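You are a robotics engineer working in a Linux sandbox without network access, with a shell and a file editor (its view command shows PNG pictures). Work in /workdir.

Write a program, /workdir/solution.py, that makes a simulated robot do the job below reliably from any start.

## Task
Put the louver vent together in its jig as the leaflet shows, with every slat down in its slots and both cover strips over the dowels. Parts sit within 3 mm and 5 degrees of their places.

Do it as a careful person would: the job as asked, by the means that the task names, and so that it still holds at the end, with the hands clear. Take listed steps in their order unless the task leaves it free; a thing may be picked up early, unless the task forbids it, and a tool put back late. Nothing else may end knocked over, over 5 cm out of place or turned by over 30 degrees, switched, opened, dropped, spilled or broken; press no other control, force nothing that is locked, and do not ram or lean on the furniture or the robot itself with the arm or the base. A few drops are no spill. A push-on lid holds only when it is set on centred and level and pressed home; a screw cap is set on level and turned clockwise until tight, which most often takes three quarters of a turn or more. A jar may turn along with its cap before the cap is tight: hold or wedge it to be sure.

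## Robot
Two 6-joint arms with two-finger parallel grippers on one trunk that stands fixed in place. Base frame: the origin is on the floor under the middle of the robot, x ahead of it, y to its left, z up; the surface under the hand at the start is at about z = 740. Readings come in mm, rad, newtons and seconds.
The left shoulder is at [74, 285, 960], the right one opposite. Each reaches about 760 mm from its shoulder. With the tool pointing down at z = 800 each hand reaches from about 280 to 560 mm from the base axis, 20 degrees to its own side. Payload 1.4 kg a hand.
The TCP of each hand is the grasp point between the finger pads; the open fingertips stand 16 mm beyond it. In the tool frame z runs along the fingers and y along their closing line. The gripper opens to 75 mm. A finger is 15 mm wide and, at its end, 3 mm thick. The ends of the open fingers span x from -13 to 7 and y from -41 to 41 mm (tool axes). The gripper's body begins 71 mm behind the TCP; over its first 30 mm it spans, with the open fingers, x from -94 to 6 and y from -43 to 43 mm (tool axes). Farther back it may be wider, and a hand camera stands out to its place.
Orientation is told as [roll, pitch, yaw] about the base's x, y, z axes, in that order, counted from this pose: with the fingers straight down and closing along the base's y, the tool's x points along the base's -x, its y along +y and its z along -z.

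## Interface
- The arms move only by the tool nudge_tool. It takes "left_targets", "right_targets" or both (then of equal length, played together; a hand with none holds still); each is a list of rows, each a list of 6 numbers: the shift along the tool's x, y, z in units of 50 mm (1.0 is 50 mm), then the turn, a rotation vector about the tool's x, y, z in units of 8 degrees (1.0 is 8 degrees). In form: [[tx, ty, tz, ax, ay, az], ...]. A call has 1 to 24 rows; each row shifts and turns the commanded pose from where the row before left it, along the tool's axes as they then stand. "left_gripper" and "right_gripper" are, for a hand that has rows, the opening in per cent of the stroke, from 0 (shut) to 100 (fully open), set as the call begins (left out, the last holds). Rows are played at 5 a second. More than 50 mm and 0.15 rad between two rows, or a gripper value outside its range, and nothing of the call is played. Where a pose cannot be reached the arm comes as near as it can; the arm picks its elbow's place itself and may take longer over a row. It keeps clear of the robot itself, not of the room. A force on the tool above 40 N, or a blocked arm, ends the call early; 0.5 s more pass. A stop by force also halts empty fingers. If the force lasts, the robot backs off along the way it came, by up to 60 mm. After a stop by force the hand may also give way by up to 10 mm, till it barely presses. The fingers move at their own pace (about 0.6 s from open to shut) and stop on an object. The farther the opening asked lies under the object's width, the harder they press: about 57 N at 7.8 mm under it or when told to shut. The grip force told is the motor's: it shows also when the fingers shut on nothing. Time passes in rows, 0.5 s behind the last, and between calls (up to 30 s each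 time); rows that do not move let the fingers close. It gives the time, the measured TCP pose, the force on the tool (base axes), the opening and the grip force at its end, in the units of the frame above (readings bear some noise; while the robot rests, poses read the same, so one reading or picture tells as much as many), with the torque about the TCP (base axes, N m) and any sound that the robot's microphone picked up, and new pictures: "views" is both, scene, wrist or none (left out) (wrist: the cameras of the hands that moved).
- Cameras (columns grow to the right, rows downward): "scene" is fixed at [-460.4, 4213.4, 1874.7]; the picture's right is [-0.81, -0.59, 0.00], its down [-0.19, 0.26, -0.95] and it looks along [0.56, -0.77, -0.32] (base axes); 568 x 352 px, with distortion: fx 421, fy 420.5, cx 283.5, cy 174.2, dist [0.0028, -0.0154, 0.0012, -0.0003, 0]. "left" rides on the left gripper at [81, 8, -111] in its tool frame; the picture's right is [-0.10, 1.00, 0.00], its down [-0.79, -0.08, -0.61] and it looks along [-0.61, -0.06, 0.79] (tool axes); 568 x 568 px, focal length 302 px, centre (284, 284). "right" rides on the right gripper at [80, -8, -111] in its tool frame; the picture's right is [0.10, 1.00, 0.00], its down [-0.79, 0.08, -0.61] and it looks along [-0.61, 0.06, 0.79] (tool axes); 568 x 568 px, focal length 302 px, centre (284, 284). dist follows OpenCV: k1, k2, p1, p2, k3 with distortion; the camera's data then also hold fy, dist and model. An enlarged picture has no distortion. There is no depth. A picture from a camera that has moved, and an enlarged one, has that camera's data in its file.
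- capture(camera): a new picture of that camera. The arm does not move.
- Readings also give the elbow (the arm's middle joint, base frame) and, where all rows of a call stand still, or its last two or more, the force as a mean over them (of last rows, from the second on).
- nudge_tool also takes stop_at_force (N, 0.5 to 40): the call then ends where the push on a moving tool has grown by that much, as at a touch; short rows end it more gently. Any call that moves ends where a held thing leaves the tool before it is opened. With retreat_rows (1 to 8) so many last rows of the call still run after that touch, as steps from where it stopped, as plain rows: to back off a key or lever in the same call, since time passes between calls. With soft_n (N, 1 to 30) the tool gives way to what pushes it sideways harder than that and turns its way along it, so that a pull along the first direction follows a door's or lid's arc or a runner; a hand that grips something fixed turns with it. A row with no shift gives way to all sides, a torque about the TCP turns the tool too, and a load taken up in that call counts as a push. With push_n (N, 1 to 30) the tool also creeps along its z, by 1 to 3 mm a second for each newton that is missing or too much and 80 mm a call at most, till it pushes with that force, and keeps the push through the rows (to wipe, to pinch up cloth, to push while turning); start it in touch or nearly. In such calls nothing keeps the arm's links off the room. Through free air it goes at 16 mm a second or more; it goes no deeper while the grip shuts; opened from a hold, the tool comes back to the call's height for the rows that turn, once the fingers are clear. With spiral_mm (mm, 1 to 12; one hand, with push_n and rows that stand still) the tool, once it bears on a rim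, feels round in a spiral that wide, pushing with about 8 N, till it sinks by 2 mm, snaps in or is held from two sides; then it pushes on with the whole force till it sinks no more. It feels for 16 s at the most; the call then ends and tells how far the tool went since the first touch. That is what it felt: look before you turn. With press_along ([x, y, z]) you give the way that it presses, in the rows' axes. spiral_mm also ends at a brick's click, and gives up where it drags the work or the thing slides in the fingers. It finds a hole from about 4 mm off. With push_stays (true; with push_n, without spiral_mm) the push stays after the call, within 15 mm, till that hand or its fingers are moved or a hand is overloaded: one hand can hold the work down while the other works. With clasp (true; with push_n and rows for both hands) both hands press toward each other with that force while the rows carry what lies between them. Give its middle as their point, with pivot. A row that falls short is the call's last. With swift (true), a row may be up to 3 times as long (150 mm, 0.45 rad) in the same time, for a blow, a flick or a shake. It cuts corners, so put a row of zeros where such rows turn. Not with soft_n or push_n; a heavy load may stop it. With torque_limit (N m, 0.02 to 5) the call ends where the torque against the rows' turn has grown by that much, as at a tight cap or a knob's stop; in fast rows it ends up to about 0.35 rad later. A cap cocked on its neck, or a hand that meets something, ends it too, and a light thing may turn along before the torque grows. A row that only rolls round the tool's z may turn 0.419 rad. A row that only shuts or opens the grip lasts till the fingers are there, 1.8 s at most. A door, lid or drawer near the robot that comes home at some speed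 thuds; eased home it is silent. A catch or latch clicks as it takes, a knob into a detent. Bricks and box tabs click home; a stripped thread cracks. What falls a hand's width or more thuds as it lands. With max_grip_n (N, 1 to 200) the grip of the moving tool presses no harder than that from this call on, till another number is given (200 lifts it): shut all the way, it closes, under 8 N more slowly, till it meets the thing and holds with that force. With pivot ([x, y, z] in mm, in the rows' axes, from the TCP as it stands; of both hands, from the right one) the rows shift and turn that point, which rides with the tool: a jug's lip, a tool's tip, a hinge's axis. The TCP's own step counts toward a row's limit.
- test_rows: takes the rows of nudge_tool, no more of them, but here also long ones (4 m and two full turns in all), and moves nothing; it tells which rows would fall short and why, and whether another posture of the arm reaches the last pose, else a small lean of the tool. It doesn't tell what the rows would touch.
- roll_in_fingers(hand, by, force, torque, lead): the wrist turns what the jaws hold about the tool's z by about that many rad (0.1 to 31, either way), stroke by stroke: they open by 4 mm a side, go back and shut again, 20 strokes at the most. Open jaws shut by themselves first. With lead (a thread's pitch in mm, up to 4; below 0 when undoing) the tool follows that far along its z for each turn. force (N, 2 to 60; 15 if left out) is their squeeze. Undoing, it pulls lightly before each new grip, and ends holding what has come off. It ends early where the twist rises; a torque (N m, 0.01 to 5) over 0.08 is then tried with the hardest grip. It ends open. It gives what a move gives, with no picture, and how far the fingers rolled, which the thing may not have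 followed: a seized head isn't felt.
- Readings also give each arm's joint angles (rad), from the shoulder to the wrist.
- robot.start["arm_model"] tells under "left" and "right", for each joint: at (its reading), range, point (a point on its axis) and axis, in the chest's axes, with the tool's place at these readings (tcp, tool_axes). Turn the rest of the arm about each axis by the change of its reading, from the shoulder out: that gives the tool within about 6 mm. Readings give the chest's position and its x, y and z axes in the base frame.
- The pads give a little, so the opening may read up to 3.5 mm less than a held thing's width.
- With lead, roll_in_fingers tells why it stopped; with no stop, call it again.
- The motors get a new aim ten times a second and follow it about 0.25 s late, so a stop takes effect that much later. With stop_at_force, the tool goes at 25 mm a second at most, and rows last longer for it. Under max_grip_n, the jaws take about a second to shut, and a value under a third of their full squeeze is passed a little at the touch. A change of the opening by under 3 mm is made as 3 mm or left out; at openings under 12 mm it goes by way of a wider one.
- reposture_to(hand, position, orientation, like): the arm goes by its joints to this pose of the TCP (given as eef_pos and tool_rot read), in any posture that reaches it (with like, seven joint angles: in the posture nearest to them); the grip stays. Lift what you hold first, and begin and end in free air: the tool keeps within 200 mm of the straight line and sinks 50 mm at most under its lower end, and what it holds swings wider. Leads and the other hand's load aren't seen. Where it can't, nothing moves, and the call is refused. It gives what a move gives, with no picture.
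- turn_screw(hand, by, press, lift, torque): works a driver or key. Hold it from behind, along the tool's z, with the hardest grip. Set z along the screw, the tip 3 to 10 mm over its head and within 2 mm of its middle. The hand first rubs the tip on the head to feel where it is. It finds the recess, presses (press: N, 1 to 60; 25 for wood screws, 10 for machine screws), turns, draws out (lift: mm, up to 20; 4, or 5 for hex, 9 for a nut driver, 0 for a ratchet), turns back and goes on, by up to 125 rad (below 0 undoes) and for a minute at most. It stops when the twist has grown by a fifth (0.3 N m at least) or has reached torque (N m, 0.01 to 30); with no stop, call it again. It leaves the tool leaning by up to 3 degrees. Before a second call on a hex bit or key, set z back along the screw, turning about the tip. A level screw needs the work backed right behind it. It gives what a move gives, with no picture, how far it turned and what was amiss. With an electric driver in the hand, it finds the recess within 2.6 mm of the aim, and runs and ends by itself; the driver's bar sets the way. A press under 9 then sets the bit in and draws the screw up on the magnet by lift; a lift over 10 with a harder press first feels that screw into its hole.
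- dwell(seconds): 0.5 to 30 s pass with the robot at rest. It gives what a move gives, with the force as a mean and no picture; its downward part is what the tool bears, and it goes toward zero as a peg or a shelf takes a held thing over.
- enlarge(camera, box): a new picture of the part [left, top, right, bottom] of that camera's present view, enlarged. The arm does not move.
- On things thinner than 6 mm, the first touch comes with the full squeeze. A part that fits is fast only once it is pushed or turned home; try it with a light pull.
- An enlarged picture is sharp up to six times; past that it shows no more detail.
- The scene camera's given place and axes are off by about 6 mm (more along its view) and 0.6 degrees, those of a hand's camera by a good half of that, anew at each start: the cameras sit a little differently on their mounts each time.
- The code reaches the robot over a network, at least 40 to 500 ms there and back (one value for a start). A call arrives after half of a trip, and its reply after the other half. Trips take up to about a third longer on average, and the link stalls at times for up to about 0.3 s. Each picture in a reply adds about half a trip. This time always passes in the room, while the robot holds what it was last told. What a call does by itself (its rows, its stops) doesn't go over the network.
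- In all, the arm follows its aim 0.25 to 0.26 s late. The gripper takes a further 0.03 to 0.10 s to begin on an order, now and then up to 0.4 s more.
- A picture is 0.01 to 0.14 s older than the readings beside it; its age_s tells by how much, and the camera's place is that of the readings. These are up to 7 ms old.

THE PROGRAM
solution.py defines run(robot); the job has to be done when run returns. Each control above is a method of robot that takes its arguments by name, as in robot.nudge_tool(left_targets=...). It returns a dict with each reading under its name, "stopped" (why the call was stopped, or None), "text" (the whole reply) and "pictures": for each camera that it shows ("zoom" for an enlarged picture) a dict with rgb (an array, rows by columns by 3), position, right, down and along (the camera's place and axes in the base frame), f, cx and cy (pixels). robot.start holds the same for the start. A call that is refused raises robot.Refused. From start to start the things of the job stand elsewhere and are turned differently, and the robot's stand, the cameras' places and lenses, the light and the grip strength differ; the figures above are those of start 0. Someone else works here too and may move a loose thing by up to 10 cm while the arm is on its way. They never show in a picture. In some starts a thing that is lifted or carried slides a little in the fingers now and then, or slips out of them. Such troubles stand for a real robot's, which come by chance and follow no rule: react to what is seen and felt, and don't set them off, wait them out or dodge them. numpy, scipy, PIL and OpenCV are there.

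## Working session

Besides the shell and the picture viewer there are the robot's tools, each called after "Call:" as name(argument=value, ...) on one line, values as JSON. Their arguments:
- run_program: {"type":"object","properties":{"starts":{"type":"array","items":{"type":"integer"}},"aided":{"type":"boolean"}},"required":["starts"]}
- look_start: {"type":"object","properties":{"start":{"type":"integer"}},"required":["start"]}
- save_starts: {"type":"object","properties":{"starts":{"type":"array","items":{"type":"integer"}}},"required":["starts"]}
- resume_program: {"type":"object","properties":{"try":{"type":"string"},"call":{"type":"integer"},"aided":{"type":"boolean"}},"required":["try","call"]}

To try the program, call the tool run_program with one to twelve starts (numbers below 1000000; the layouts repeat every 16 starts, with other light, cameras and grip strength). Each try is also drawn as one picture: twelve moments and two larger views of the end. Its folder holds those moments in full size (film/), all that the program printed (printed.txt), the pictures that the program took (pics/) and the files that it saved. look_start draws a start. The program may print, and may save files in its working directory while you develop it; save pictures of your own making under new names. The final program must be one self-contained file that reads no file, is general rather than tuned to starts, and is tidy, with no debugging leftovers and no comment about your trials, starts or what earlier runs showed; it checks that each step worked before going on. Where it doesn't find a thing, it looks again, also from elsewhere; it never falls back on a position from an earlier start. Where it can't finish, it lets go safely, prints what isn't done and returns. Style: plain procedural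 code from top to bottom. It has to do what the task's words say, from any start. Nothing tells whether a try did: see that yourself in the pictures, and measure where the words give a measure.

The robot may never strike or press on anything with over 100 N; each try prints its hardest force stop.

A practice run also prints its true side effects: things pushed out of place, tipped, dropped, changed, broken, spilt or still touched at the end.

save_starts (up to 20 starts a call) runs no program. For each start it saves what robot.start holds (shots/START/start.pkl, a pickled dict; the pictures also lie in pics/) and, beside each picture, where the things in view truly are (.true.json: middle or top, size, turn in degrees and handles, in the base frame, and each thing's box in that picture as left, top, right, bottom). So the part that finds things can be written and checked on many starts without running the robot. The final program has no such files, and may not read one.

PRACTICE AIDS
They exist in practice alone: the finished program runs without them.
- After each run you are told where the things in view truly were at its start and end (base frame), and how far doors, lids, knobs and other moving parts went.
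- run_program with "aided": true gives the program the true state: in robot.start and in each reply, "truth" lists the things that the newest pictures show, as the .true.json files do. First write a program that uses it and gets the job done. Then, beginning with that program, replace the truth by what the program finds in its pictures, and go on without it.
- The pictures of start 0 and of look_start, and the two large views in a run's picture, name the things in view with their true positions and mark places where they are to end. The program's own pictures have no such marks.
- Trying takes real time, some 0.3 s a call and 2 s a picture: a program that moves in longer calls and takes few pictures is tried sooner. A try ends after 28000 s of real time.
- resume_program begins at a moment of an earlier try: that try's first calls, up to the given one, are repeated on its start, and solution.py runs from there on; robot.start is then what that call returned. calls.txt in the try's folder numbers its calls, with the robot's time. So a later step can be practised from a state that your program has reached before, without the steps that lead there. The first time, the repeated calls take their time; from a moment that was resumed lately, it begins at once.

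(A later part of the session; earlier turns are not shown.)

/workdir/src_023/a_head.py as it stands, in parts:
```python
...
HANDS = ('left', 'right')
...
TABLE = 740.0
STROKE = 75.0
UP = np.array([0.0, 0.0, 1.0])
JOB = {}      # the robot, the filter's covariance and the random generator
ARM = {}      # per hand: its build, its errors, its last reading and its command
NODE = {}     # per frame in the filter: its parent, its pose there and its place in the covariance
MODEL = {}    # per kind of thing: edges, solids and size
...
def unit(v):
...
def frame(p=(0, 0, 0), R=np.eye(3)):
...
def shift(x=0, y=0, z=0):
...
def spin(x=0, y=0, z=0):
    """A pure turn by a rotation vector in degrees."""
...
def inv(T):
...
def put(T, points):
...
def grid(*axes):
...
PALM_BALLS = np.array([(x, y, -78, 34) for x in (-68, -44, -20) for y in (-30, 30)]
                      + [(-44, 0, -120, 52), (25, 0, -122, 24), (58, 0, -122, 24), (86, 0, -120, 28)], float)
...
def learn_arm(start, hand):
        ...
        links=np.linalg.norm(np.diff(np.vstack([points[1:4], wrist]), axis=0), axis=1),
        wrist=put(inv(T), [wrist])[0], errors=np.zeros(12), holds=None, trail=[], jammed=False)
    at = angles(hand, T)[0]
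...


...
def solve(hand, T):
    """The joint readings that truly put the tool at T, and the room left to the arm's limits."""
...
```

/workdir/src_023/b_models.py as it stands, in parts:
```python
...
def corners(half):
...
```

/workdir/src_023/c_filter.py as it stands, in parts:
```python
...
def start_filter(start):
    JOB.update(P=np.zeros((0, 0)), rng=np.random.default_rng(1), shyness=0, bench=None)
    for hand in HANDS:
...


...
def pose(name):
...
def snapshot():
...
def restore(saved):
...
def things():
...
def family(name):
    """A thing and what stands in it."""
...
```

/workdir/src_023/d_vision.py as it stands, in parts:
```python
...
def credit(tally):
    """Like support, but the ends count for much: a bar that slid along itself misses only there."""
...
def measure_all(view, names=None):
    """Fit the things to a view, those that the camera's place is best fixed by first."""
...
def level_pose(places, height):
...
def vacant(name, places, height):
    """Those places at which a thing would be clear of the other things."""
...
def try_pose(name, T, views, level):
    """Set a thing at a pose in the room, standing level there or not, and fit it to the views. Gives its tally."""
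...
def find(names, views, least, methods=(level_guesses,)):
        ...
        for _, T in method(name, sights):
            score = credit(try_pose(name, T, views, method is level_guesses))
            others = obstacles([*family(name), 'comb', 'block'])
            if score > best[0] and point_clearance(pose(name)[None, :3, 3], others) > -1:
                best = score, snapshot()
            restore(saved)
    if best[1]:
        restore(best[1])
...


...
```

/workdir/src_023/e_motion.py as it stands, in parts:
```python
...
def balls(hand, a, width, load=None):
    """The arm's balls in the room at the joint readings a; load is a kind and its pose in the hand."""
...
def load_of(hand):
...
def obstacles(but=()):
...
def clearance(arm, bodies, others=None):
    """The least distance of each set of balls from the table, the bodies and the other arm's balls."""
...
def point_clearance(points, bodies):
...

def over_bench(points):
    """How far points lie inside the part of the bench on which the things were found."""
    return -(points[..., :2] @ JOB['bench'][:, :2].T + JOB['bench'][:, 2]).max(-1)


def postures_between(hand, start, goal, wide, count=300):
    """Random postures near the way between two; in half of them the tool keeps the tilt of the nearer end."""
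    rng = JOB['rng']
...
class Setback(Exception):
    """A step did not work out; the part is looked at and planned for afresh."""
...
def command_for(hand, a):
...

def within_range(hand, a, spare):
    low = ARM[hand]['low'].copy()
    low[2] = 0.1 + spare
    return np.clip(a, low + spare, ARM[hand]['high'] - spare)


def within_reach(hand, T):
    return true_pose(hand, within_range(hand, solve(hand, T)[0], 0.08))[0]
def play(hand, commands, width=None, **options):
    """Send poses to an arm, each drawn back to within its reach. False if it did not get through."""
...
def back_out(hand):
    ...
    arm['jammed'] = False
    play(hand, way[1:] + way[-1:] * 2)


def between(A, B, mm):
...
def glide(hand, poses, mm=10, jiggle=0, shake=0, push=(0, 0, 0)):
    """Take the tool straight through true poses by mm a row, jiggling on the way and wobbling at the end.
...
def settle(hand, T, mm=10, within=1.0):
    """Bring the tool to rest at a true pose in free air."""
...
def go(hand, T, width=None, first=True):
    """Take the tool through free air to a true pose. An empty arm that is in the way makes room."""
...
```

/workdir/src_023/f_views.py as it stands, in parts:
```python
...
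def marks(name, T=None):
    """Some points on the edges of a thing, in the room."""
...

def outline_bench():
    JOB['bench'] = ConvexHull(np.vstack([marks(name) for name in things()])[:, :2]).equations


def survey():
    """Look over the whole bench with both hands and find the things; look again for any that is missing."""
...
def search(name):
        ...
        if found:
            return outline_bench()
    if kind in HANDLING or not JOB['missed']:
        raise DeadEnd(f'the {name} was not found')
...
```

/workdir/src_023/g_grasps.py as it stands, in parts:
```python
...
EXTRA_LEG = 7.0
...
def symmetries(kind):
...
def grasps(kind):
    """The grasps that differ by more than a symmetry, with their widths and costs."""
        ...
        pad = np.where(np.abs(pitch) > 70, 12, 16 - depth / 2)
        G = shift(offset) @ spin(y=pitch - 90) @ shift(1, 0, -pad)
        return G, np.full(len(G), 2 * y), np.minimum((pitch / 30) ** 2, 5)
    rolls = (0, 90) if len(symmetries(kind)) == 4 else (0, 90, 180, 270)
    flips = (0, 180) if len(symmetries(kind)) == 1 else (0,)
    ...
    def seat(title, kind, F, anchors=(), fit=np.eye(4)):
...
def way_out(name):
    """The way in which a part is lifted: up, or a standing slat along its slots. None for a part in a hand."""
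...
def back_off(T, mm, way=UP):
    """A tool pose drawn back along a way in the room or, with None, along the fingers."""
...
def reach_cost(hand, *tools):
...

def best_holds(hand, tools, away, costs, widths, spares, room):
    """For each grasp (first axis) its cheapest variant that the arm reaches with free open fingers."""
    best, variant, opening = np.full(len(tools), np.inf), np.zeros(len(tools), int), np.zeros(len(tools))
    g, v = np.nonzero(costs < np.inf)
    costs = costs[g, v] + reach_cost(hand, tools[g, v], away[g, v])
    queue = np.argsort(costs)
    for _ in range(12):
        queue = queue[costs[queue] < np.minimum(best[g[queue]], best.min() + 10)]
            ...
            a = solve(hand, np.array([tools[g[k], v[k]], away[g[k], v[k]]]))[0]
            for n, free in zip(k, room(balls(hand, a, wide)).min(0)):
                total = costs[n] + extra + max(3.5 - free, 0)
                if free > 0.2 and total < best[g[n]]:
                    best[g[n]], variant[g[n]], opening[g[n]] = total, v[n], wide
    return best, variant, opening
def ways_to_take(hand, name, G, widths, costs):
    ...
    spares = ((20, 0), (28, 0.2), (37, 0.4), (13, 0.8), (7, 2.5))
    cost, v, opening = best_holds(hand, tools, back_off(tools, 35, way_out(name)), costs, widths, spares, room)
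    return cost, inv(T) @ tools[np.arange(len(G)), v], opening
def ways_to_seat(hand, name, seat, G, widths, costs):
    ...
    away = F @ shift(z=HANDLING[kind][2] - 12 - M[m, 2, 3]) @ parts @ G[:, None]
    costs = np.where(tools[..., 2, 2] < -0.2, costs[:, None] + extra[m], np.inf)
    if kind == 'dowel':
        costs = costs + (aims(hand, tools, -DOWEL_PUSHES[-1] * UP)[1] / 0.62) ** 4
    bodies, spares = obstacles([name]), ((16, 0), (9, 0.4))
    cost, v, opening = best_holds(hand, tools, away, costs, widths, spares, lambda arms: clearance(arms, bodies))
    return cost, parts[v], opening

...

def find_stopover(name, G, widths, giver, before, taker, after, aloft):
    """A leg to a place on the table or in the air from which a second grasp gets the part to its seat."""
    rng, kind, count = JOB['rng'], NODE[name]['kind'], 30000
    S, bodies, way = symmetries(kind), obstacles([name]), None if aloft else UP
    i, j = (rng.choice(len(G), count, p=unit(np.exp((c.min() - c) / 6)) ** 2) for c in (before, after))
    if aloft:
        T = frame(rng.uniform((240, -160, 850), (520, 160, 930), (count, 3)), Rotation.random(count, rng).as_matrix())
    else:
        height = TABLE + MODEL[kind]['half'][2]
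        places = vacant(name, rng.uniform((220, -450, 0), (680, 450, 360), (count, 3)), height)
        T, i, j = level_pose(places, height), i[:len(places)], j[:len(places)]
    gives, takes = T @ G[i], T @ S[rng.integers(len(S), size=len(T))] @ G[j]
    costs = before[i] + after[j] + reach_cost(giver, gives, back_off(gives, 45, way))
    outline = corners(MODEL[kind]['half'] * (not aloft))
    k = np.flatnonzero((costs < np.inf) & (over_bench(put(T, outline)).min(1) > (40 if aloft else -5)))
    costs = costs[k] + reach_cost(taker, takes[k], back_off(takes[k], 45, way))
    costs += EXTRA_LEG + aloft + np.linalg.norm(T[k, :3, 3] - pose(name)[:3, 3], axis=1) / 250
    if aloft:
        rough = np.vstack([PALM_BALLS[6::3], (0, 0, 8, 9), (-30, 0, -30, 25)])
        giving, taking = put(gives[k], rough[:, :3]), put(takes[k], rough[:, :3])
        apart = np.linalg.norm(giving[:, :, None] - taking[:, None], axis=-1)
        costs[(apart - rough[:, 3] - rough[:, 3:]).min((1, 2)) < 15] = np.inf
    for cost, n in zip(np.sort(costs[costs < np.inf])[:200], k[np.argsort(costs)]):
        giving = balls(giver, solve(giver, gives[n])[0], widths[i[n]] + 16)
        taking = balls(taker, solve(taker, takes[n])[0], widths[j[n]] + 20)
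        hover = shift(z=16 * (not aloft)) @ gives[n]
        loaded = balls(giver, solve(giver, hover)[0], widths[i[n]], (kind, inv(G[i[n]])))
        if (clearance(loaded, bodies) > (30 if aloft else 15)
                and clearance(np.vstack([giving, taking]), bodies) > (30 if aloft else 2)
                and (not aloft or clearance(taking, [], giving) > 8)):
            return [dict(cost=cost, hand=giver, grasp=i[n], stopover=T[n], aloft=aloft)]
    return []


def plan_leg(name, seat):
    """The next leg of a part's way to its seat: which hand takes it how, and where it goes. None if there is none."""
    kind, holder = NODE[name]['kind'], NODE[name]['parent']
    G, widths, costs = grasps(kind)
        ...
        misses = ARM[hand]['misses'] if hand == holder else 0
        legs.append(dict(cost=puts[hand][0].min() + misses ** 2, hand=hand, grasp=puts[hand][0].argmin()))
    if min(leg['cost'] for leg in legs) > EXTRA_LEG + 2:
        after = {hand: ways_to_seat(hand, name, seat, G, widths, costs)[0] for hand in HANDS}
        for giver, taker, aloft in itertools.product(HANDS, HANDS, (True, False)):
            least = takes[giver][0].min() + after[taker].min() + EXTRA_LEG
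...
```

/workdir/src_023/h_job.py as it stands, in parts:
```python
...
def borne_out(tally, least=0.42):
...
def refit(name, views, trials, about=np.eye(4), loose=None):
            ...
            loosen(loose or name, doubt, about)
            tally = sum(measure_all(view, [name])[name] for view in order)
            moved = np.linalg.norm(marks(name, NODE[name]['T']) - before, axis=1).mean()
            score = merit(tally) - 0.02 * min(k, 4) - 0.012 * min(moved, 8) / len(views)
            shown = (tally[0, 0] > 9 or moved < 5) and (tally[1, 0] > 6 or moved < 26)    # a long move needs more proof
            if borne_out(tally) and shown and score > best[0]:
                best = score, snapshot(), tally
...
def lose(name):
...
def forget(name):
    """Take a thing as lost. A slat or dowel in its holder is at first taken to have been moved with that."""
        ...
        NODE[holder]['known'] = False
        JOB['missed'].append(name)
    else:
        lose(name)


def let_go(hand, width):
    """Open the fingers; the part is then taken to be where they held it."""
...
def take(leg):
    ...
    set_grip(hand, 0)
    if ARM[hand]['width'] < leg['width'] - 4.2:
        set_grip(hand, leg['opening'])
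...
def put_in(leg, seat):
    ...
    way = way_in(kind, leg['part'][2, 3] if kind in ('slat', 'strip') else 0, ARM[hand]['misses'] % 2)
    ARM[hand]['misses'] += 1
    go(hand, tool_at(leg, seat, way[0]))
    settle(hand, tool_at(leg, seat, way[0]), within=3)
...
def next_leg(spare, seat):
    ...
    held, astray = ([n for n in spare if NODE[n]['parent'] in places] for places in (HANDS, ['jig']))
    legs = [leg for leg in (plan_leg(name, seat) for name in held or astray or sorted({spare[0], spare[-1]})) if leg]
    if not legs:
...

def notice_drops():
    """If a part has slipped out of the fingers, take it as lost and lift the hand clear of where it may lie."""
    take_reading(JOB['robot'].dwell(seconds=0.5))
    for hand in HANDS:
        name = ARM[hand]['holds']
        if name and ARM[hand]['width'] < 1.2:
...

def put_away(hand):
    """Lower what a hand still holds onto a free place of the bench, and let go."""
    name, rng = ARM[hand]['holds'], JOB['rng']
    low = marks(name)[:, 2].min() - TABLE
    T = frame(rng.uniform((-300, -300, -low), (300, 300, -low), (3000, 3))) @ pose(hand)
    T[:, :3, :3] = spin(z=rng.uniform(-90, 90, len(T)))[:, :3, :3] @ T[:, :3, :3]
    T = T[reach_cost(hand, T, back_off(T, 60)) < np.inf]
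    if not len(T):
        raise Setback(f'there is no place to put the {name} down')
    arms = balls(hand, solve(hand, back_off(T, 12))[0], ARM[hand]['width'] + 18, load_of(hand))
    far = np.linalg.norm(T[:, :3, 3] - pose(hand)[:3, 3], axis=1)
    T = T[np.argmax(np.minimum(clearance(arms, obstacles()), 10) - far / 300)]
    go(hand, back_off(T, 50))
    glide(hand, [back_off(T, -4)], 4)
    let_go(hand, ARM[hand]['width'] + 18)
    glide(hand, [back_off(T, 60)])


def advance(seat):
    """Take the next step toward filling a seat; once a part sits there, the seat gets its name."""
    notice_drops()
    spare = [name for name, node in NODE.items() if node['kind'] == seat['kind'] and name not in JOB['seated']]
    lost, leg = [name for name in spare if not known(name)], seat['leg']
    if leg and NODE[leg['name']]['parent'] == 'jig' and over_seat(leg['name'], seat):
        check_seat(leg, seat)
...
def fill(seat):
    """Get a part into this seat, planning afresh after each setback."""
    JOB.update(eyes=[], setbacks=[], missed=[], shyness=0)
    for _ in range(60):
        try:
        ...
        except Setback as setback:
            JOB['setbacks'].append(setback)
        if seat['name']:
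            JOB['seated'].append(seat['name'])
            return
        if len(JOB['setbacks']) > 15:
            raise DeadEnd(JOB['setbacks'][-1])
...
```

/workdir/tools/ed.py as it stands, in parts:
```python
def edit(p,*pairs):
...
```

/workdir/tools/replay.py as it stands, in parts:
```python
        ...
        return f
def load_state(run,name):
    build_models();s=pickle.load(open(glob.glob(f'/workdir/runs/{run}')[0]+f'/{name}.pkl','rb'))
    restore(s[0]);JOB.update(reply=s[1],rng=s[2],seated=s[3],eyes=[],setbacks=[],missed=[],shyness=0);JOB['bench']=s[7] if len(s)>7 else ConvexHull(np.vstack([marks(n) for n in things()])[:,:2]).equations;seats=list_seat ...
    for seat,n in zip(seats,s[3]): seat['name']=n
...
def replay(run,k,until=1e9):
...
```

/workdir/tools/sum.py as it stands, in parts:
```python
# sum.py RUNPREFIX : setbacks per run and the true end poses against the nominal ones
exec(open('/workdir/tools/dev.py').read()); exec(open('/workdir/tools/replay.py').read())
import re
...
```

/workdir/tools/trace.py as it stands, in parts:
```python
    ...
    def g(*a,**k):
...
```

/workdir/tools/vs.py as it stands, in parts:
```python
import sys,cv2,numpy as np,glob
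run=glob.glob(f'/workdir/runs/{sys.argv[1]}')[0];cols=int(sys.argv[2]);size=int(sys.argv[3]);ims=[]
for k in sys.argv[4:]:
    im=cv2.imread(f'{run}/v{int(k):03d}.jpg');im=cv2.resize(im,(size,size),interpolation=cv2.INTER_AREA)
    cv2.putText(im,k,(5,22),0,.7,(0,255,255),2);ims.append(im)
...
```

```bash
cd /workdir; cat > /tmp/e1.py <<'E'
exec(open('/workdir/tools/ed.py').read())
edit('src/a_head.py',("errors=np.zeros(12), holds=None, trail=[], jammed=False)","errors=np.zeros(12), holds=None, misses=0, trail=[], jammed=False)"))
edit('src/e_motion.py',
 (('''def over_bench(points):''','''def postures_between'''),'''def over_bench(points):
    """How far points lie inside the rectangle of the bench on which the things were found."""
    low, high = JOB['bench']
    return np.minimum(points - low, high - points)[..., :2].min(-1)


'''),
 (('''def within_range(hand, a, spare):''','''def within_reach'''),'''def within_range(hand, a, spare):
    """Joint readings kept off their ends. An arm stretched too far is drawn straight in toward its shoulder."""
    bend = np.maximum(0.1 + 2 * spare - a[..., 2:3], 0)
    return np.clip(a + bend * (0, -0.49, 1, -0.51, 0, 0), ARM[hand]['low'] + spare, ARM[hand]['high'] - spare)


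'''),
 ('''    play(hand, way[1:] + way[-1:] * 2)
''','''    play(hand, way[1:] + way[-1:] * 2)
    arm['command'] = command_for(hand, arm['angles'])
'''))
edit('src/f_views.py',
 (('def outline_bench():','def survey():'),''),
 ('''    outline_bench()
    take_reading''','''    JOB['bench'] = np.percentile(np.vstack([marks(name) for name in things()]), (0, 100), axis=0)
    take_reading'''),
 ("            return outline_bench()\n","            return\n"))
edit('src/d_vision.py',
 ('''            score = credit(try_pose(name, T, views, method is level_guesses))
            others = obstacles([*family(name), 'comb', 'block'])
            if score > best[0] and point_clearance(pose(name)[None, :3, 3], others) > -1:
''','''            score = credit(try_pose(name, T, views, method is level_guesses))
            middle, others = pose(name)[:3, 3], obstacles([*family(name), 'comb', 'block'])
            score -= 0.1 * min(sum(np.linalg.norm(middle - place) < 25 for place in JOB['in vain']), 2)
            at_hand = name == 'leaflet' or min(np.hypot(*(middle - ARM[hand]['base'])[:2]) for hand in HANDS) < 780
            if score > best[0] and at_hand and point_clearance(middle[None], others) > -1:
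'''))
edit('src/c_filter.py',("shyness=0, bench=None)","shyness=0, bench=None, in_vain=[])"))
edit('src/d_vision.py',("JOB['in vain']","JOB['in_vain']"))
edit('src/g_grasps.py',
 ('''        G = shift(offset) @ spin(y=pitch - 90) @ shift(1, 0, -pad)
        return G, np.full(len(G), 2 * y), np.minimum((pitch / 30) ** 2, 5)
''','''        across = shift(offset) @ spin(y=pitch - 90) @ shift(1, 0, -pad)
        side, pad = grid((1, -4), (13, 15.5))
        by_ends = spin(z=90) @ shift(side, 0, -pad)
        widths = np.repeat([2 * y, 2 * x], [len(across), len(by_ends)])
        return np.vstack([across, by_ends]), widths, np.r_[np.minimum((pitch / 30) ** 2, 5), 8 + np.abs(side) / 4]
'''),
 ('''def best_holds(hand, tools, away, costs, widths, spares, room):
    """For each grasp (first axis) its cheapest variant that the arm reaches with free open fingers."""
''','''def best_holds(hand, name, tools, away, costs, widths, spares, room):
    """For each grasp (first axis) its cheapest variant with room for the open fingers and nothing else between them."""
'''),
 ('''    queue = np.argsort(costs)
    for _ in range(12):''','''    queue, rest = np.argsort(costs), obstacles([name])
    for _ in range(12):'''),
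 ('''            for n, free in zip(k, room(balls(hand, a, wide)).min(0)):
                total = costs[n] + extra + max(3.5 - free, 0)
                if free > 0.2 and total < best[g[n]]:
''','''            for n, free, shut in zip(k, room(balls(hand, a, wide)).min(0), clearance(balls(hand, a[0], width), rest)):
                total = costs[n] + extra + max(3.5 - free, 0)
                if free > 0.2 and shut > -1.5 and total < best[g[n]]:
'''),
 ("best_holds(hand, tools, back_off(tools, 35, way_out(name)), costs,","best_holds(hand, name, tools, back_off(tools, 35, way_out(name)), costs,"),
 ('''    costs = np.where(tools[..., 2, 2] < -0.2, costs[:, None] + extra[m], np.inf)
''','''    sideways = np.abs(tools[..., :3, 1] @ F[:3, 2]) < 0.5    # no finger is under the part when it is let go
    costs = np.where(sideways & (tools[..., 2, 2] < -0.2), costs[:, None] + extra[m], np.inf)
'''),
 ('''    cost, v, opening = best_holds(hand, tools, away, costs, widths, spares, lambda arms: clearance(arms, bodies))
''','''    cost, v, opening = best_holds(hand, name, tools, away, costs, widths, spares, lambda arms: clearance(arms, bodies))
'''),
 ("> (40 if aloft else -5)))","> (40 if aloft else 0)))"),
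 ('''def plan_leg(name, seat):
    """The next leg of a part's way to its seat: which hand takes it how, and where it goes. None if there is none."""
''','''def plan_leg(name, seat, anyhow):
    """The next leg of a part's way to its seat: which hand takes it how, and where it goes. None if there is none.

    With anyhow, a part that lies badly is taken even if no way leads on from that grasp."""
'''),
 ('''        legs.append(dict(cost=puts[hand][0].min() + misses ** 2, hand=hand, grasp=puts[hand][0].argmin()))
''','''        legs.append(dict(cost=puts[hand][0].min() + misses ** 2, hand=hand, grasp=puts[hand][0].argmin()))
        if anyhow and holder not in HANDS:
            legs.append(dict(cost=takes[hand][0].min() + 100, hand=hand, grasp=takes[hand][0].argmin()))
'''))
edit('src/h_job.py',
 ('''            tally = sum(measure_all(view, [name])[name] for view in order)
''','''            tallies = [measure_all(view, [name])[name] for view in order]
            tally, agreed = sum(tallies), all(met + 2 > 0.36 * sought for (met, sought), _ in tallies)
'''),
 ("            if borne_out(tally) and shown and score > best[0]:","            if borne_out(tally) and agreed and shown and score > best[0]:"),
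 ('''        JOB['missed'].append(name)
    else:
        lose(name)
''','''        JOB['missed'].append(name)
    else:
        JOB['in_vain'].append(pose(name)[:3, 3])
        lose(name)
'''),
 ("    if ARM[hand]['width'] < leg['width'] - 4.2:","    if not -4.2 < ARM[hand]['width'] - leg['width'] < 8:"),
 ("    ARM[hand]['misses'] += 1\n",""),
 (('''    legs = [leg for leg in (plan_leg(name, seat)''','def notice_drops'),'''    for anyhow in (False, False, True):
        legs = [plan_leg(name, seat, anyhow) for name in held or astray or sorted({spare[0], spare[-1]})]
        if any(legs):
            return min(filter(None, legs), key=lambda leg: leg['cost'])
    if astray and not held:
        forget(astray[0])
    raise Setback('no way to take it was found')


'''),
 (('def put_away(hand):','def advance(seat):'),'''def put_away(hand):
    """Lower what a hand holds onto a free place of the bench, level if it can, and let go."""
    name, rng, count = ARM[hand]['holds'], JOB['rng'], 30000
    outline, tilted = corners(MODEL[NODE[name]['kind']]['half']), rng.random(count) < 0.3
    parts = np.where(tilted[:, None, None], frame(R=pose(name)[:3, :3]), spin(x=90 * rng.integers(4, size=count)))
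    parts = spin(z=rng.uniform(-180, 180, count)) @ parts
    parts = shift(*rng.uniform(*JOB['bench'], (count, 3)).T[:2], TABLE - put(parts, outline)[..., 2].min(1)) @ parts
    T = parts @ inv(NODE[name]['T'])
    costs = 3 * (reach_cost(hand, T, back_off(T, 60)) + tilted) + cdist(T[:, :3, 3], [pose(hand)[:3, 3]])[:, 0] / 300
    best = np.flatnonzero((costs < np.inf) & (over_bench(put(parts, outline)).min(1) > 0) & (T[:, 2, 2] < -0.2))
    best = best[np.argsort(costs[best])[:1200]]
    arms = balls(hand, solve(hand, back_off(T[best], 15))[0], STROKE, load_of(hand))
    room = np.minimum(clearance(arms, obstacles()), 12)
    if not (room > 5).any():
        raise Setback(f'there is no place to put the {name} down')
    T = T[best[np.argmax(np.where(room > 5, room - costs[best], -np.inf))]]
    go(hand, back_off(T, 50))
    settle(hand, back_off(T, 30), within=3)
    glide(hand, [back_off(T, -4)], 4)
    let_go(hand, ARM[hand]['width'] + 18)
    glide(hand, [back_off(T, 60)])


'''),
 ('''    notice_drops()
    spare = [''','''    notice_drops()
    for hand in HANDS:
        if ARM[hand]['holds'] and ARM[hand]['misses'] > 3:
            put_away(hand)
    spare = ['''),
 ("missed=[], shyness=0)\n    for _ in range(60):","missed=[], in_vain=[], shyness=0)\n    for _ in range(90):"),
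 ('''            JOB['setbacks'].append(setback)
''','''            JOB['setbacks'].append(setback)
            for hand in HANDS:
                ARM[hand]['misses'] += 1
'''),
 ("len(JOB['setbacks']) > 15","len(JOB['setbacks']) > 24"))
edit('tools/replay.py',("missed=[],shyness=0);JOB['bench']=s[7] if len(s)>7 else ConvexHull(np.vstack([marks(n) for n in things()])[:,:2]).equations;","missed=[],in_vain=[],shyness=0);[ARM[h].setdefault('misses',0) for h in HANDS];JOB['bench']=s[7] if len(s)>7 and s[7].shape==(2,3) else first_bench(run);"),
 ("def load_state(run,name):","def first_bench(run):\n    s=snapshot();restore(pickle.load(open(glob.glob(f'/workdir/runs/{run}')[0]+'/state00.pkl','rb'))[0]);b=np.percentile(np.vstack([marks(n) for n in things()]),(0,100),axis=0);restore(s);return b\ndef load_state(run,name):"))
E
python3 /tmp/e1.py; awk 'length>120{print FILENAME": "FNR}' src/*.py; sed -n 80,200p tools/trace.py
cat > /tmp/r5.py <<'E'
exec(open('tools/dev.py').read()); exec(open('tools/replay.py').read())
def study(run,sb,name):
    s,seats=load_state(run,sb);seat=seats[len(s[3])];T=pose(name);kind=NODE[name]['kind']
    print(run,seat['title'],name,NODE[name]['parent'],T[:3,3].round(),T[:3,0])
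    for anyhow in (False,False,True):
        t=time.time();leg=plan_leg(name,seat,anyhow);print('  leg',round(time.time()-t,1),leg and (leg['hand'],round(leg['cost'],1),leg['width'],leg.get('opening'),leg.get('aloft'),'stopover' in leg and leg['stopover'][:3,3],'approach' in leg and (T@leg['approach'])[:3,2]))
study('023_start304','sb0334','dowel 1');study('023_start312','sb0486','dowel 3');study('023_start307','sb0771','dowel 2')
study('023_start305','sb0262','rail 2');study('023_start317','sb0359','rail 2')
E
python3 /tmp/r5.py
```

```text
            return q
        return f
_run=run
if globals().get('RESUME'):
    _S=pickle.load(open(RESUME,'rb'));_ls=list_seats
    def start_filter(start): restore(_S[0]);JOB.update(reply=_S[1],rng=_S[2],seated=_S[3],bench=_S[7],shyness=0,missed=[]);TR['views']=_S[5];take_reading(start)
    def measure_fingers(v): pass
    def survey(): pass
    def list_seats():
        seats=_ls()
        for s,n in zip(seats,_S[3]): s['name']=n
        return seats[len(_S[3]):]
    def _run(robot):
        JOB.update(robot=robot);build_models();start_filter(robot.start);TR['calls']=_S[4]
        for seat in list_seats():
            try: fill(seat)
            except DeadEnd as why: print('Not done',seat['title'],why);break
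def run(robot):
    TR['f']=TR['f'] or open('trace.txt','w')
    try: _run(robot if getattr(robot,'replay',0) is True else _Robot(robot))
    except _Stop: pass
    except Exception: note(traceback.format_exc());print(traceback.format_exc()[-300:])
    note('END',len(JOB['seated']),f"t={time.time()-TR['t0']:.0f} cpu={time.process_time():.0f} rss={__import__('resource').getrusage(0).ru_maxrss//1000}");print('seated',len(JOB['seated']))
023_start304 far left dowel dowel 1 jig [635.  48. 744.] [-0.36  0.93  0.01]
  leg 1.2 None
  leg 1.1 None
  leg 1.1 None
023_start312 near left dowel dowel 3 jig [ 516. -445.  743.] [-0.77  0.64 -0.01]
  leg 1.3 None
  leg 1.4 None
  leg 1.3 ('right', np.float64(110.2), np.float64(58.0), np.float64(75.0), None, False, array([ 0.01, -0.  , -1.  ]))
023_start307 near right dowel dowel 2 jig [642. -86. 777.] [-0.02 -1.    0.  ]
  leg 1.3 None
  leg 1.4 None
  leg 1.3 None
023_start305 left rail rail 2 right [562.  62. 765.] [ 0.11  0.99 -0.04]
  leg 0.2 ('right', np.float64(2.8), np.float64(37.5), None, None, False, False)
  leg 0.1 ('right', np.float64(2.8), np.float64(37.5), None, None, False, False)
  leg 0.1 ('right', np.float64(2.8), np.float64(37.5), None, None, False, False)
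023_start317 right rail rail 2 right [508. -29. 822.] [ 1.   -0.01  0.09]
  leg 1.1 None
  leg 1.1 None
  leg 1.1 None
```

```bash
cd /workdir; cat > /tmp/a1.py <<'E'
exec(open('tools/dev.py').read()); exec(open('tools/replay.py').read())
src='def find_stopover'+open('src/g_grasps.py').read().split('def find_stopover')[1].split('def plan_leg')[0]
src=src.replace("    costs = costs[k] + reach","    print('  ',giver,taker,aloft,'n',len(T),'giver ok',(costs<np.inf).sum(),'bench',len(k),end=' ')\n    costs = costs[k] + reach").replace("    for cost, n in zip","    print('both',(costs<np.inf).sum());W=[]\n    for cost, n in zip").replace("        if (clearance(loaded","        W.append((*T[n,:2,3],np.degrees(np.arctan2(T[n,1,0],T[n,0,0])),clearance(loaded,bodies),clearance(giving,bodies),clearance(taking,bodies)))\n        if (clearance(loaded").replace("    return []","    W=np.array(W);print('     none',W[np.argsort(-W[:,3])[:8]].round() if len(W) else '');return []")
exec(src)
s,seats=load_state('023_start317','sb0359');seat=seats[len(s[3])];print(JOB['bench'],[(n,pose(n)[:3,3].round().tolist(),pose(n)[:3,0]) for n in ('comb','block','jig')])
print(plan_leg('rail 2',seat,False))
s,seats=load_state('023_start304','sb0334');name='dowel 1';T=pose(name)
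G,w,c=grasps('dowel');G=G[-4:]
tools=(T@symmetries('dowel')@G[:,None]).reshape(-1,4,4);tools=tools[tools[:,2,2]<-0.3]
for h in HANDS:
    a,room=solve(h,tools);r2=solve(h,back_off(tools,35))[1];cl=clearance(balls(h,a,75),obstacles())
    for k in np.argsort(-room)[:14]: print(h,tools[k,:3,2],tools[k,:3,0],round(room[k]),round(r2[k]),round(cl[k],1))
print([(n,pose(n)[:3,3].round().tolist()) for n in things()][:9])
E
python3 /tmp/a1.py
```

```text
[[ 327.84 -433.46  739.74]
 [ 995.12  610.7   998.61]] [('comb', [441.0, -181.0, 750.0], array([0.03, 1.  , 0.  ])), ('block', [484.0, -387.0, 751.0], array([-0.95, -0.32, -0.  ])), ('jig', [503.0, 124.0, 740.0], array([1., 0., 0.]))]
   right left True n 30000 giver ok 3035 bench 1680 both 0
     none 
   right left False n 4801 giver ok 852 bench 83 both 0
     none 
   right right False n 4543 giver ok 794 bench 91 both 41
     none [[ 508. -318.   17.   14.   13.    2.]
 [ 495. -327.   20.   13.   13.    1.]
 [ 452. -324.    8.   13.   18.   10.]
 [ 493. -307.    1.   12.    3.   -1.]
 [ 512. -314.   26.   10.   11.   -1.]
 [ 533. -315.    5.   10.    8.    6.]
 [ 556. -298.   23.    8.   -2.   -4.]
 [ 565. -289.   28.    8.   -4.    0.]]
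None
left [ 0.81  0.32 -0.5 ] [-0.46 -0.17 -0.87] 32 33 -32.2
left [ 0.81  0.32 -0.5 ] [-0.46 -0.17 -0.87] 31 32 -28.1
left [ 0.81  0.32 -0.5 ] [-0.46 -0.17 -0.87] 31 32 -33.5
left [ 0.81  0.32 -0.5 ] [-0.46 -0.17 -0.87] 30 31 -29.1
left [ 0.66  0.26 -0.7 ] [-0.66 -0.25 -0.71] -1 -3 -28.0
left [ 0.66  0.26 -0.7 ] [-0.66 -0.25 -0.71] -2 -3 -27.4
left [ 0.66  0.26 -0.7 ] [-0.66 -0.25 -0.71] -3 -5 -26.8
left [ 0.66  0.26 -0.7 ] [-0.66 -0.25 -0.71] -4 -5 -26.1
left [ 0.47  0.19 -0.86] [0.81 0.31 0.5 ] -29 -29 -35.9
left [ 0.47  0.19 -0.86] [0.81 0.31 0.5 ] -29 -30 -38.0
left [ 0.47  0.19 -0.86] [0.81 0.31 0.5 ] -30 -30 -33.3
left [ 0.24  0.1  -0.96] [0.9  0.35 0.26] -30 -31 -18.5
left [ 0.24  0.1  -0.96] [0.9  0.35 0.26] -30 -31 -18.9
left [ 0.47  0.19 -0.86] [0.81 0.31 0.5 ] -30 -30 -35.5
right [ 0.81  0.32 -0.5 ] [-0.46 -0.17 -0.87] 53 55 -32.3
right [ 0.81  0.32 -0.5 ] [-0.46 -0.17 -0.87] 51 53 -28.1
right [ 0.81  0.32 -0.5 ] [-0.46 -0.17 -0.87] 50 53 -33.5
right [ 0.81  0.32 -0.5 ] [-0.46 -0.17 -0.87] 49 51 -29.1
right [ 0.66  0.26 -0.7 ] [-0.66 -0.25 -0.71] 8 7 -28.2
right [ 0.66  0.26 -0.7 ] [-0.66 -0.25 -0.71] 6 5 -27.5
right [ 0.66  0.26 -0.7 ] [-0.66 -0.25 -0.71] 4 3 -27.0
right [ 0.66  0.26 -0.7 ] [-0.66 -0.25 -0.71] 3 2 -26.3
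right [ 0.47  0.19 -0.86] [-0.81 -0.31 -0.5 ] -51 -54 -19.4
right [ 0.47  0.19 -0.86] [-0.81 -0.31 -0.5 ] -52 -55 -19.2
right [ 0.47  0.19 -0.86] [-0.81 -0.31 -0.5 ] -55 -58 -17.5
right [ 0.47  0.19 -0.86] [-0.81 -0.31 -0.5 ] -56 -59 -18.9
right [ 0.24  0.1  -0.96] [0.9  0.35 0.26] -93 -93 -18.2
right [ 0.24  0.1  -0.96] [0.9  0.35 0.26] -93 -93 -18.4
[('jig', [452.0, 121.0, 740.0]), ('leaflet', [800.0, 162.0, 873.0]), ('comb', [402.0, -188.0, 750.0]), ('block', [400.0, -387.0, 752.0]), ('near stile', [351.0, 120.0, 771.0]), ('far stile', [553.0, 121.0, 771.0]), ('rail 1', [452.0, -29.0, 771.0]), ('rail 2', [451.0, 270.0, 771.0]), ('strip 1', [533.0, 595.0, 746.0])]
```

```bash
cd /workdir; cat > /tmp/e2.py <<'E'
exec(open('/workdir/tools/ed.py').read())
edit('src/g_grasps.py',(('def find_stopover(','def plan_leg('),'''def find_stopover(name, G, widths, giver, before, taker, after, aloft):
    """A leg to a place on the table or in the air from which a second grasp gets the part to its seat."""
    rng, kind, count = JOB['rng'], NODE[name]['kind'], 30000
    S, bodies, way = symmetries(kind), obstacles([name]), None if aloft else UP
    i, j = (rng.choice(len(G), count, p=unit(np.exp((c.min() - c) / 6)) ** 2) for c in (before, after))
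    if aloft:
        T = frame(rng.uniform((240, -160, 850), (520, 160, 930), (count, 3)), Rotation.random(count, rng).as_matrix())
    else:
        height, (low, high) = TABLE + MODEL[kind]['half'][2], JOB['bench']
        T = level_pose(vacant(name, rng.uniform((*low[:2], 0), (700, high[1], 360), (count, 3)), height), height)
    gives, outline = T @ G[i[:len(T)]], corners(MODEL[kind]['half'] * (not aloft))
    costs = before[i[:len(T)]] + reach_cost(giver, gives, back_off(gives, 45, way))
    costs += EXTRA_LEG + aloft + np.linalg.norm(T[:, :3, 3] - pose(name)[:3, 3], axis=1) / 250
    k = np.flatnonzero((costs < np.inf) & (over_bench(put(T, outline)).min(1) > (40 if aloft else 0)))
    k = k[point_clearance(marks(name, shift(z=20 * (not aloft)) @ T[k]), bodies) > (30 if aloft else 13)]
    if not len(k):
        return []
    k = rng.choice(k, count)    # each of the places that are left is tried with several second grasps
    T, gives, i = T[k], gives[k], i[k]
    takes = T @ S[rng.integers(len(S), size=count)] @ G[j]
    costs = costs[k] + after[j] + reach_cost(taker, takes, back_off(takes, 45, way))
    k = np.flatnonzero(costs < np.inf)
    if aloft:
        rough = np.vstack([PALM_BALLS[6::3], (0, 0, 8, 9), (-30, 0, -30, 25)])
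        giving, taking = put(gives[k], rough[:, :3]), put(takes[k], rough[:, :3])
        apart = np.linalg.norm(giving[:, :, None] - taking[:, None], axis=-1)
        k = k[(apart - rough[:, 3] - rough[:, 3:]).min((1, 2)) > 15]
    for n in k[np.argsort(costs[k])[:400]]:
        giving = balls(giver, solve(giver, gives[n])[0], widths[i[n]] + 16)
        taking = balls(taker, solve(taker, takes[n])[0], widths[j[n]] + 20)
        if (clearance(np.vstack([giving, taking]), bodies) > (30 if aloft else 4)
                and (not aloft or clearance(taking, [], giving) > 8)):
            return [dict(cost=costs[n], hand=giver, grasp=i[n], stopover=T[n], aloft=aloft)]
    return []


'''))
E
python3 /tmp/e2.py; python3 /tmp/r5.py; cat > /tmp/r6.py <<'E'
# compare old and new planners on the states at which seats begin
import sys,os,glob,pickle,time
os.environ['OMP_NUM_THREADS']=os.environ['OPENBLAS_NUM_THREADS']='1'
exec(open('tools/dev.py').read()); exec(open('tools/replay.py').read())
old=open('src_023/g_grasps.py').read();new=open('src/g_grasps.py').read()
for run in sys.argv[1:]:
    for k in (0,1,2,3,4,5,6,7,8,15,16,17):
        out=[]
        for code in (old,new):
            exec(code);s,seats=load_state(run,f'state{k:02d}');seat=seats[k]
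            spare=[n for n,v in NODE.items() if v['kind']==seat['kind'] and n not in JOB['seated']];t=time.time()
            legs=[plan_leg(n,seat,*([False] if code is new else [])) for n in sorted({spare[0],spare[-1]})];leg=min(filter(None,legs),key=lambda l:l['cost'],default=None)
            out.append((round(leg['cost'],1),leg.get('aloft'),round(time.time()-t,1)) if leg else (99,None,0))
        if abs(out[0][0]-out[1][0])>0.15: print(run,k,out,flush=True)
E
nproc; ls -d runs/022_* | cut -d/ -f2 | xargs -P4 -n3 python3 /tmp/r6.py 2>&1 | sed 's/np.float64//g'
```

```text
023_start304 far left dowel dowel 1 jig [635.  48. 744.] [-0.36  0.93  0.01]
  leg 1.2 None
  leg 1.2 None
  leg 1.2 None
023_start312 near left dowel dowel 3 jig [ 516. -445.  743.] [-0.77  0.64 -0.01]
  leg 1.7 None
  leg 1.7 None
  leg 1.7 ('right', np.float64(110.2), np.float64(58.0), np.float64(75.0), None, False, array([ 0.01, -0.  , -1.  ]))
023_start307 near right dowel dowel 2 jig [642. -86. 777.] [-0.02 -1.    0.  ]
  leg 1.3 None
  leg 1.2 None
  leg 1.3 None
023_start305 left rail rail 2 right [562.  62. 765.] [ 0.11  0.99 -0.04]
  leg 0.2 ('right', np.float64(2.8), np.float64(37.5), None, None, False, False)
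  leg 0.2 ('right', np.float64(2.8), np.float64(37.5), None, None, False, False)
  leg 0.2 ('right', np.float64(2.8), np.float64(37.5), None, None, False, False)
023_start317 right rail rail 2 right [508. -29. 822.] [ 1.   -0.01  0.09]
  leg 2.7 ('right', np.float64(8.6), np.float64(37.2), None, False, array([ 453.26, -324.97,  759.  ]), False)
  leg 2.5 ('right', np.float64(8.6), np.float64(37.2), None, False, array([ 454.73, -330.29,  759.  ]), False)
  leg 1.9 ('right', np.float64(8.5), np.float64(37.2), None, False, array([ 493.45, -312.4 ,  759.  ]), False)
2
022_start212 2 [((13.6), True, 3.9), ((12.9), True, 7.5)]
022_start217 4 [((12.0), True, 2.4), ((11.3), True, 4.1)]
022_start220 2 [((14.0), True, 4.7), ((11.3), False, 8.0)]
022_start208 2 [((15.2), True, 4.6), ((12.2), True, 8.7)]
022_start208 4 [((11.7), True, 2.4), ((11.4), True, 3.8)]
022_start220 4 [((11.8), True, 2.5), ((10.6), True, 4.0)]
022_start212 5 [((11.6), True, 2.6), ((10.5), True, 4.1)]
022_start208 5 [((10.4), True, 2.3), ((10.7), True, 3.9)]
022_start220 5 [((11.2), True, 2.3), ((10.4), True, 4.0)]
022_start218 2 [((16.0), True, 3.2), ((15.0), True, 5.8)]
022_start210 1 [((12.5), None, 2.7), ((8.0), False, 3.9)]
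022_start214 2 [((16.2), True, 3.6), ((12.8), True, 7.1)]
022_start218 5 [((11.6), True, 1.9), ((10.6), True, 3.2)]
022_start221 2 [((21.6), True, 4.3), ((14.1), True, 8.2)]
022_start214 4 [((12.1), True, 2.0), ((11.9), True, 3.4)]
022_start210 2 [((15.5), True, 4.7), ((12.6), True, 8.6)]
022_start214 5 [((11.1), True, 2.2), ((10.3), True, 3.8)]
022_start221 4 [((14.5), True, 2.0), ((13.7), True, 3.6)]
022_start210 4 [((12.9), True, 2.2), ((11.9), True, 3.6)]
022_start221 5 [((10.3), True, 2.2), ((10.8), True, 3.8)]
022_start210 5 [((10.9), True, 2.3), ((10.2), True, 3.7)]
022_start219 2 [((14.6), True, 5.9), ((13.0), True, 10.6)]
022_start219 4 [((11.4), True, 2.3), ((11.1), True, 3.6)]
022_start223 4 [((11.2), True, 2.3), ((10.3), True, 3.9)]
022_start211 2 [((14.4), True, 3.7), ((13.2), True, 7.2)]
022_start215 4 [((11.1), True, 2.3), ((10.8), True, 4.1)]
022_start215 5 [((11.2), True, 2.5), ((10.4), True, 3.5)]
022_start211 4 [((16.3), True, 2.2), ((15.6), True, 3.0)]
022_start211 5 [((11.6), True, 1.7), ((10.7), True, 2.8)]
```

```bash
cd /workdir; awk -F'[][]' '$2>=700' runs/023_start307/trace.txt | grep -v settle | cut -c1-170 | head -30; awk -F'[][]' '$2>=205' runs/023_start314/trace.txt | grep -v settle | cut -c1-170 | head -30; ls runs/023_start307/find* runs/023_start314/find*; ls tools
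```

```text
[700]   off [-1.1  0.1 28.3 -1.  -0.3 28.3] F [0.5, -0.9, 8.0]
[701]   off [ 0.5 -0.1 30.9  0.4 -0.1 30.9] F [0.1, 0.1, 0.0]
[702]   off [-3.5 -0.8 20.1 -2.6 -1.  20.1] F [-0.3, 0.0, 12.2]
[703]   off [ 0.1  0.6 23.8  0.   0.4 23.8] F [-3.3, -1.7, 1.0]
[704]   off [-4.8  0.3 11.5 -3.7 -0.2 11.5] F [-0.1, -0.4, 16.0]
[705]   off [ 1.2 -0.4 17.1  0.8 -0.7 17.1] F [0.3, 0.1, 0.6]
[707]   off [-8.1 -0.8 -8.5 -6.  -1.4 -8.6] F [1.3, 0.2, 17.9]
[708]   off [ 0.3 -0.2 -1.2  0.1 -0.7 -1.2] F [-1.0, -0.6, 1.0]
[709]   grip r 24 -> 24.6 0.0N
[716]   refit dowel 3 True v [172, 174] moved [-0.1 -0.3 -0.  -0.  -0.1 -0.9] tally [8, 12, 5, 6] [9, 12, 4, 6]
[716]   off [ 0.1  0.2 -0.1 -0.  -0.7 -0.1] F 
[716] SEAT 7 near right dowel t=1602 cpu=93
[717] LEG dowel 2 right cost 0.3 tip [15.  0.  1.] z [-1.0, 0.0, 0.0] open 30 askew 0 lift 0.0 rel 26
[721]   refit dowel 2 True v [176] moved [ 0.  0.  0.  0.  0. -0.] tally [27, 33, 0, 0]
[725]   refit dowel 2 True v [178] moved [-0. -0.  0.  0.  0.  0.] tally [19, 22, 5, 6]
[730]   grip r 0 -> 8.4 55.2N
[733] LEG dowel 2 right cost 0.3 tip [15.  0.  1.] z [-1.0, 0.0, 0.0] lift 0.0 rel 24
[733]   park ['left']
[746]   refit dowel 2 True v [180, 182] moved [-0.8 -0.2 -1.2  0.  -0.5 -0.1] tally [14, 20, 2, 3] [16, 18, 3, 3]
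[750] SETBACK in glide : the arm was stopped
[752]   off [-3.   4.6 42.3 -2.6  4.2 42.3] F 
[752]   search ['dowel 2']
[759]   find ['dowel 2'] False [] v 183 184
[764]   find ['dowel 2'] False [] v 183 185
[768]   find ['dowel 2'] True [('dowel 2', [642.0, -86.0, 777.0], -91)] v 183 186
[770]   off [228.9  31.9  24.8 228.4 -26.1 -33.1] F 
[770] SETBACK in next_leg : no way to take it was found
[771] SETBACK in next_leg : no way to take it was found
[772] SETBACK in next_leg : no way to take it was found
[773] SETBACK in next_leg : no way to take it was found
[206]   refit rail 1 True v [49] moved [ 0.3  0.7 -0.7  0.3 -0.1  0.5] tally [55, 67, 10, 16]
[207] LEG rail 1 right cost 10.5 tip [-62.7  -0.1   0.7] z [0.4, -0.01, -0.91] stop [ 518.9 -113.2  884.5] aloft True
[207]   park ['left']
[210]   STOPPED stopped in row 14 (right hand): the held thing left the tool; the commanded pose is now the measured one
[210] SETBACK in go : the arm was stopped
[212]   search ['rail 1']
[219]   find ['rail 1'] False [] v 50 51
[224]   find ['rail 1'] False [] v 50 52
[229]   find ['rail 1'] True [('rail 1', [1011.0, -197.0, 773.0], -81)] v 50 53
[231] LEG rail 2 right cost 20.8 tip [-62.2   0.    1.9] z [0.71, 0.0, -0.71] open 66 askew 30 stop [423.5 -27.7 890.4] aloft True
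[235]   refit rail 2 True v [55] moved [-1.9  2.9  2.4  2.  -0.4 -0.2] tally [75, 92, 7, 16]
[238]   grip r 0 -> 37.2 54.4N
[242]   refit rail 2 True v [56] moved [ 7.6 -1.1 -8.2 -1.2  5.5 -0.2] tally [34, 50, 0, 0]
[243] LEG rail 2 right cost 10.1 tip [-70.5   0.7   3.5] z [0.77, 0.02, -0.64] stop [518.5 -62.2 893.5] aloft True
[250] LEG rail 2 left cost 5.5 tip [-0.6  0.  -0.2] z [0.41, 0.0, -0.91] open 58 askew 0 lift 0.0 rel 54
[253]   refit rail 2 True v [57] moved [-7.3 -0.4 -8.8 -0.6 -3.8 -0.5] tally [54, 67, 12, 16]
[258]   grip l 0 -> 37.5 56.2N
[259]   grip r 57 -> 57.1 0.0N
[262]   refit rail 2 True v [58] moved [ 0.1 -0.1 -0.9  0.2 -0.3 -0.1] tally [45, 58, 3, 6]
[263] LEG rail 2 left cost 0.0 tip [-0.7  0.1  0.8] z [0.4, -0.0, -0.92] lift 0.0 rel 54
[272]   refit rail 2 True v [59, 60] moved [ 0.2 -0.  -0.1 -0.2  0.  -0. ] tally [66, 79, 21, 25] [48, 58, 3, 6]
[277]   off [ 0.6 -1.6 14.8  0.6 -0.7 15.1] F [0.6, 1.0, -0.4]
[278]   off [-0.3 -0.6 -0.3 -0.3 -0.3 -1.1] F [0.4, -0.4, 0.6]
[283]   refit rail 2 True v [61, 62] moved [-0.1  0.   0.1 -0.1  0.1  0.1] tally [45, 54, 21, 24] [48, 58, 4, 6]
[283]   off [-0.2 -0.2 -0.3 -0.2  0.6 -0.8] F [-0.2, -0.4, -0.5]
[284]   grip l 54 -> 53.5 0.0N
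[290]   refit rail 2 True v [63, 65] moved [-0.1  0.4 -0.8 -0.4 -0.   0.1] tally [54, 65, 21, 24] [50, 55, 1, 1]
[290]   off [-0.1  0.2 -0.9 -0.1  0.6 -0.7] F 
[290] SEAT 3 right rail t=773 cpu=50
[291] SETBACK in next_leg : no way to take it was found
runs/023_start307/find0075.pkl
runs/023_start307/find0080.pkl
runs/023_start307/find0267.pkl
runs/023_start307/find0429.pkl
runs/023_start307/find0434.pkl
runs/023_start307/find0439.pkl
runs/023_start307/find0485.pkl
runs/023_start307/find0515.pkl
runs/023_start307/find0520.pkl
runs/023_start307/find0524.pkl
runs/023_start307/find0568.pkl
runs/023_start307/find0615.pkl
runs/023_start307/find0620.pkl
runs/023_start307/find0624.pkl
runs/023_start307/find0670.pkl
runs/023_start307/find0759.pkl
runs/023_start307/find0764.pkl
runs/023_start307/find0768.pkl
runs/023_start314/find0076.pkl
runs/023_start314/find0080.pkl
runs/023_start314/find0152.pkl
runs/023_start314/find0219.pkl
runs/023_start314/find0224.pkl
runs/023_start314/find0229.pkl
G.json
aik.py
base.py
build.sh
cal1.py
cal2.pkl
cal2.py
cal3.py
dev.py
drops.py
ed.py
ev.sh
evalcases.py
fing.py
jigs.pkl
kin.py
mkcases.py
mont.py
plans.py
poses.pkl
rd.py
replay.py
showcase.py
states.py
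sum.py
surv.py
tm.py
trace.py
vis.py
vs.py
```

```bash
cd /workdir; python3 tools/vs.py 023_start314 2 700 50 51 52 53; python3 tools/tm.py 023_start314 rail 200 240 3
```

```text
202 short rail [616.0, -233.0, 761.0, -93.0, 8.0]
203 short rail [613.0, -236.0, 784.0, -93.0, 7.0]
204 short rail [599.0, -235.0, 807.0, -93.0, 3.0]
210 short rail [634.0, -212.0, 759.0, -91.0, 90.0]
238 short rail [805.0, -312.0, 766.0, -50.0, 27.0]
239 short rail [796.0, -313.0, 776.0, -51.0, 25.0]
240 short rail [783.0, -314.0, 787.0, -51.0, 23.0]
```

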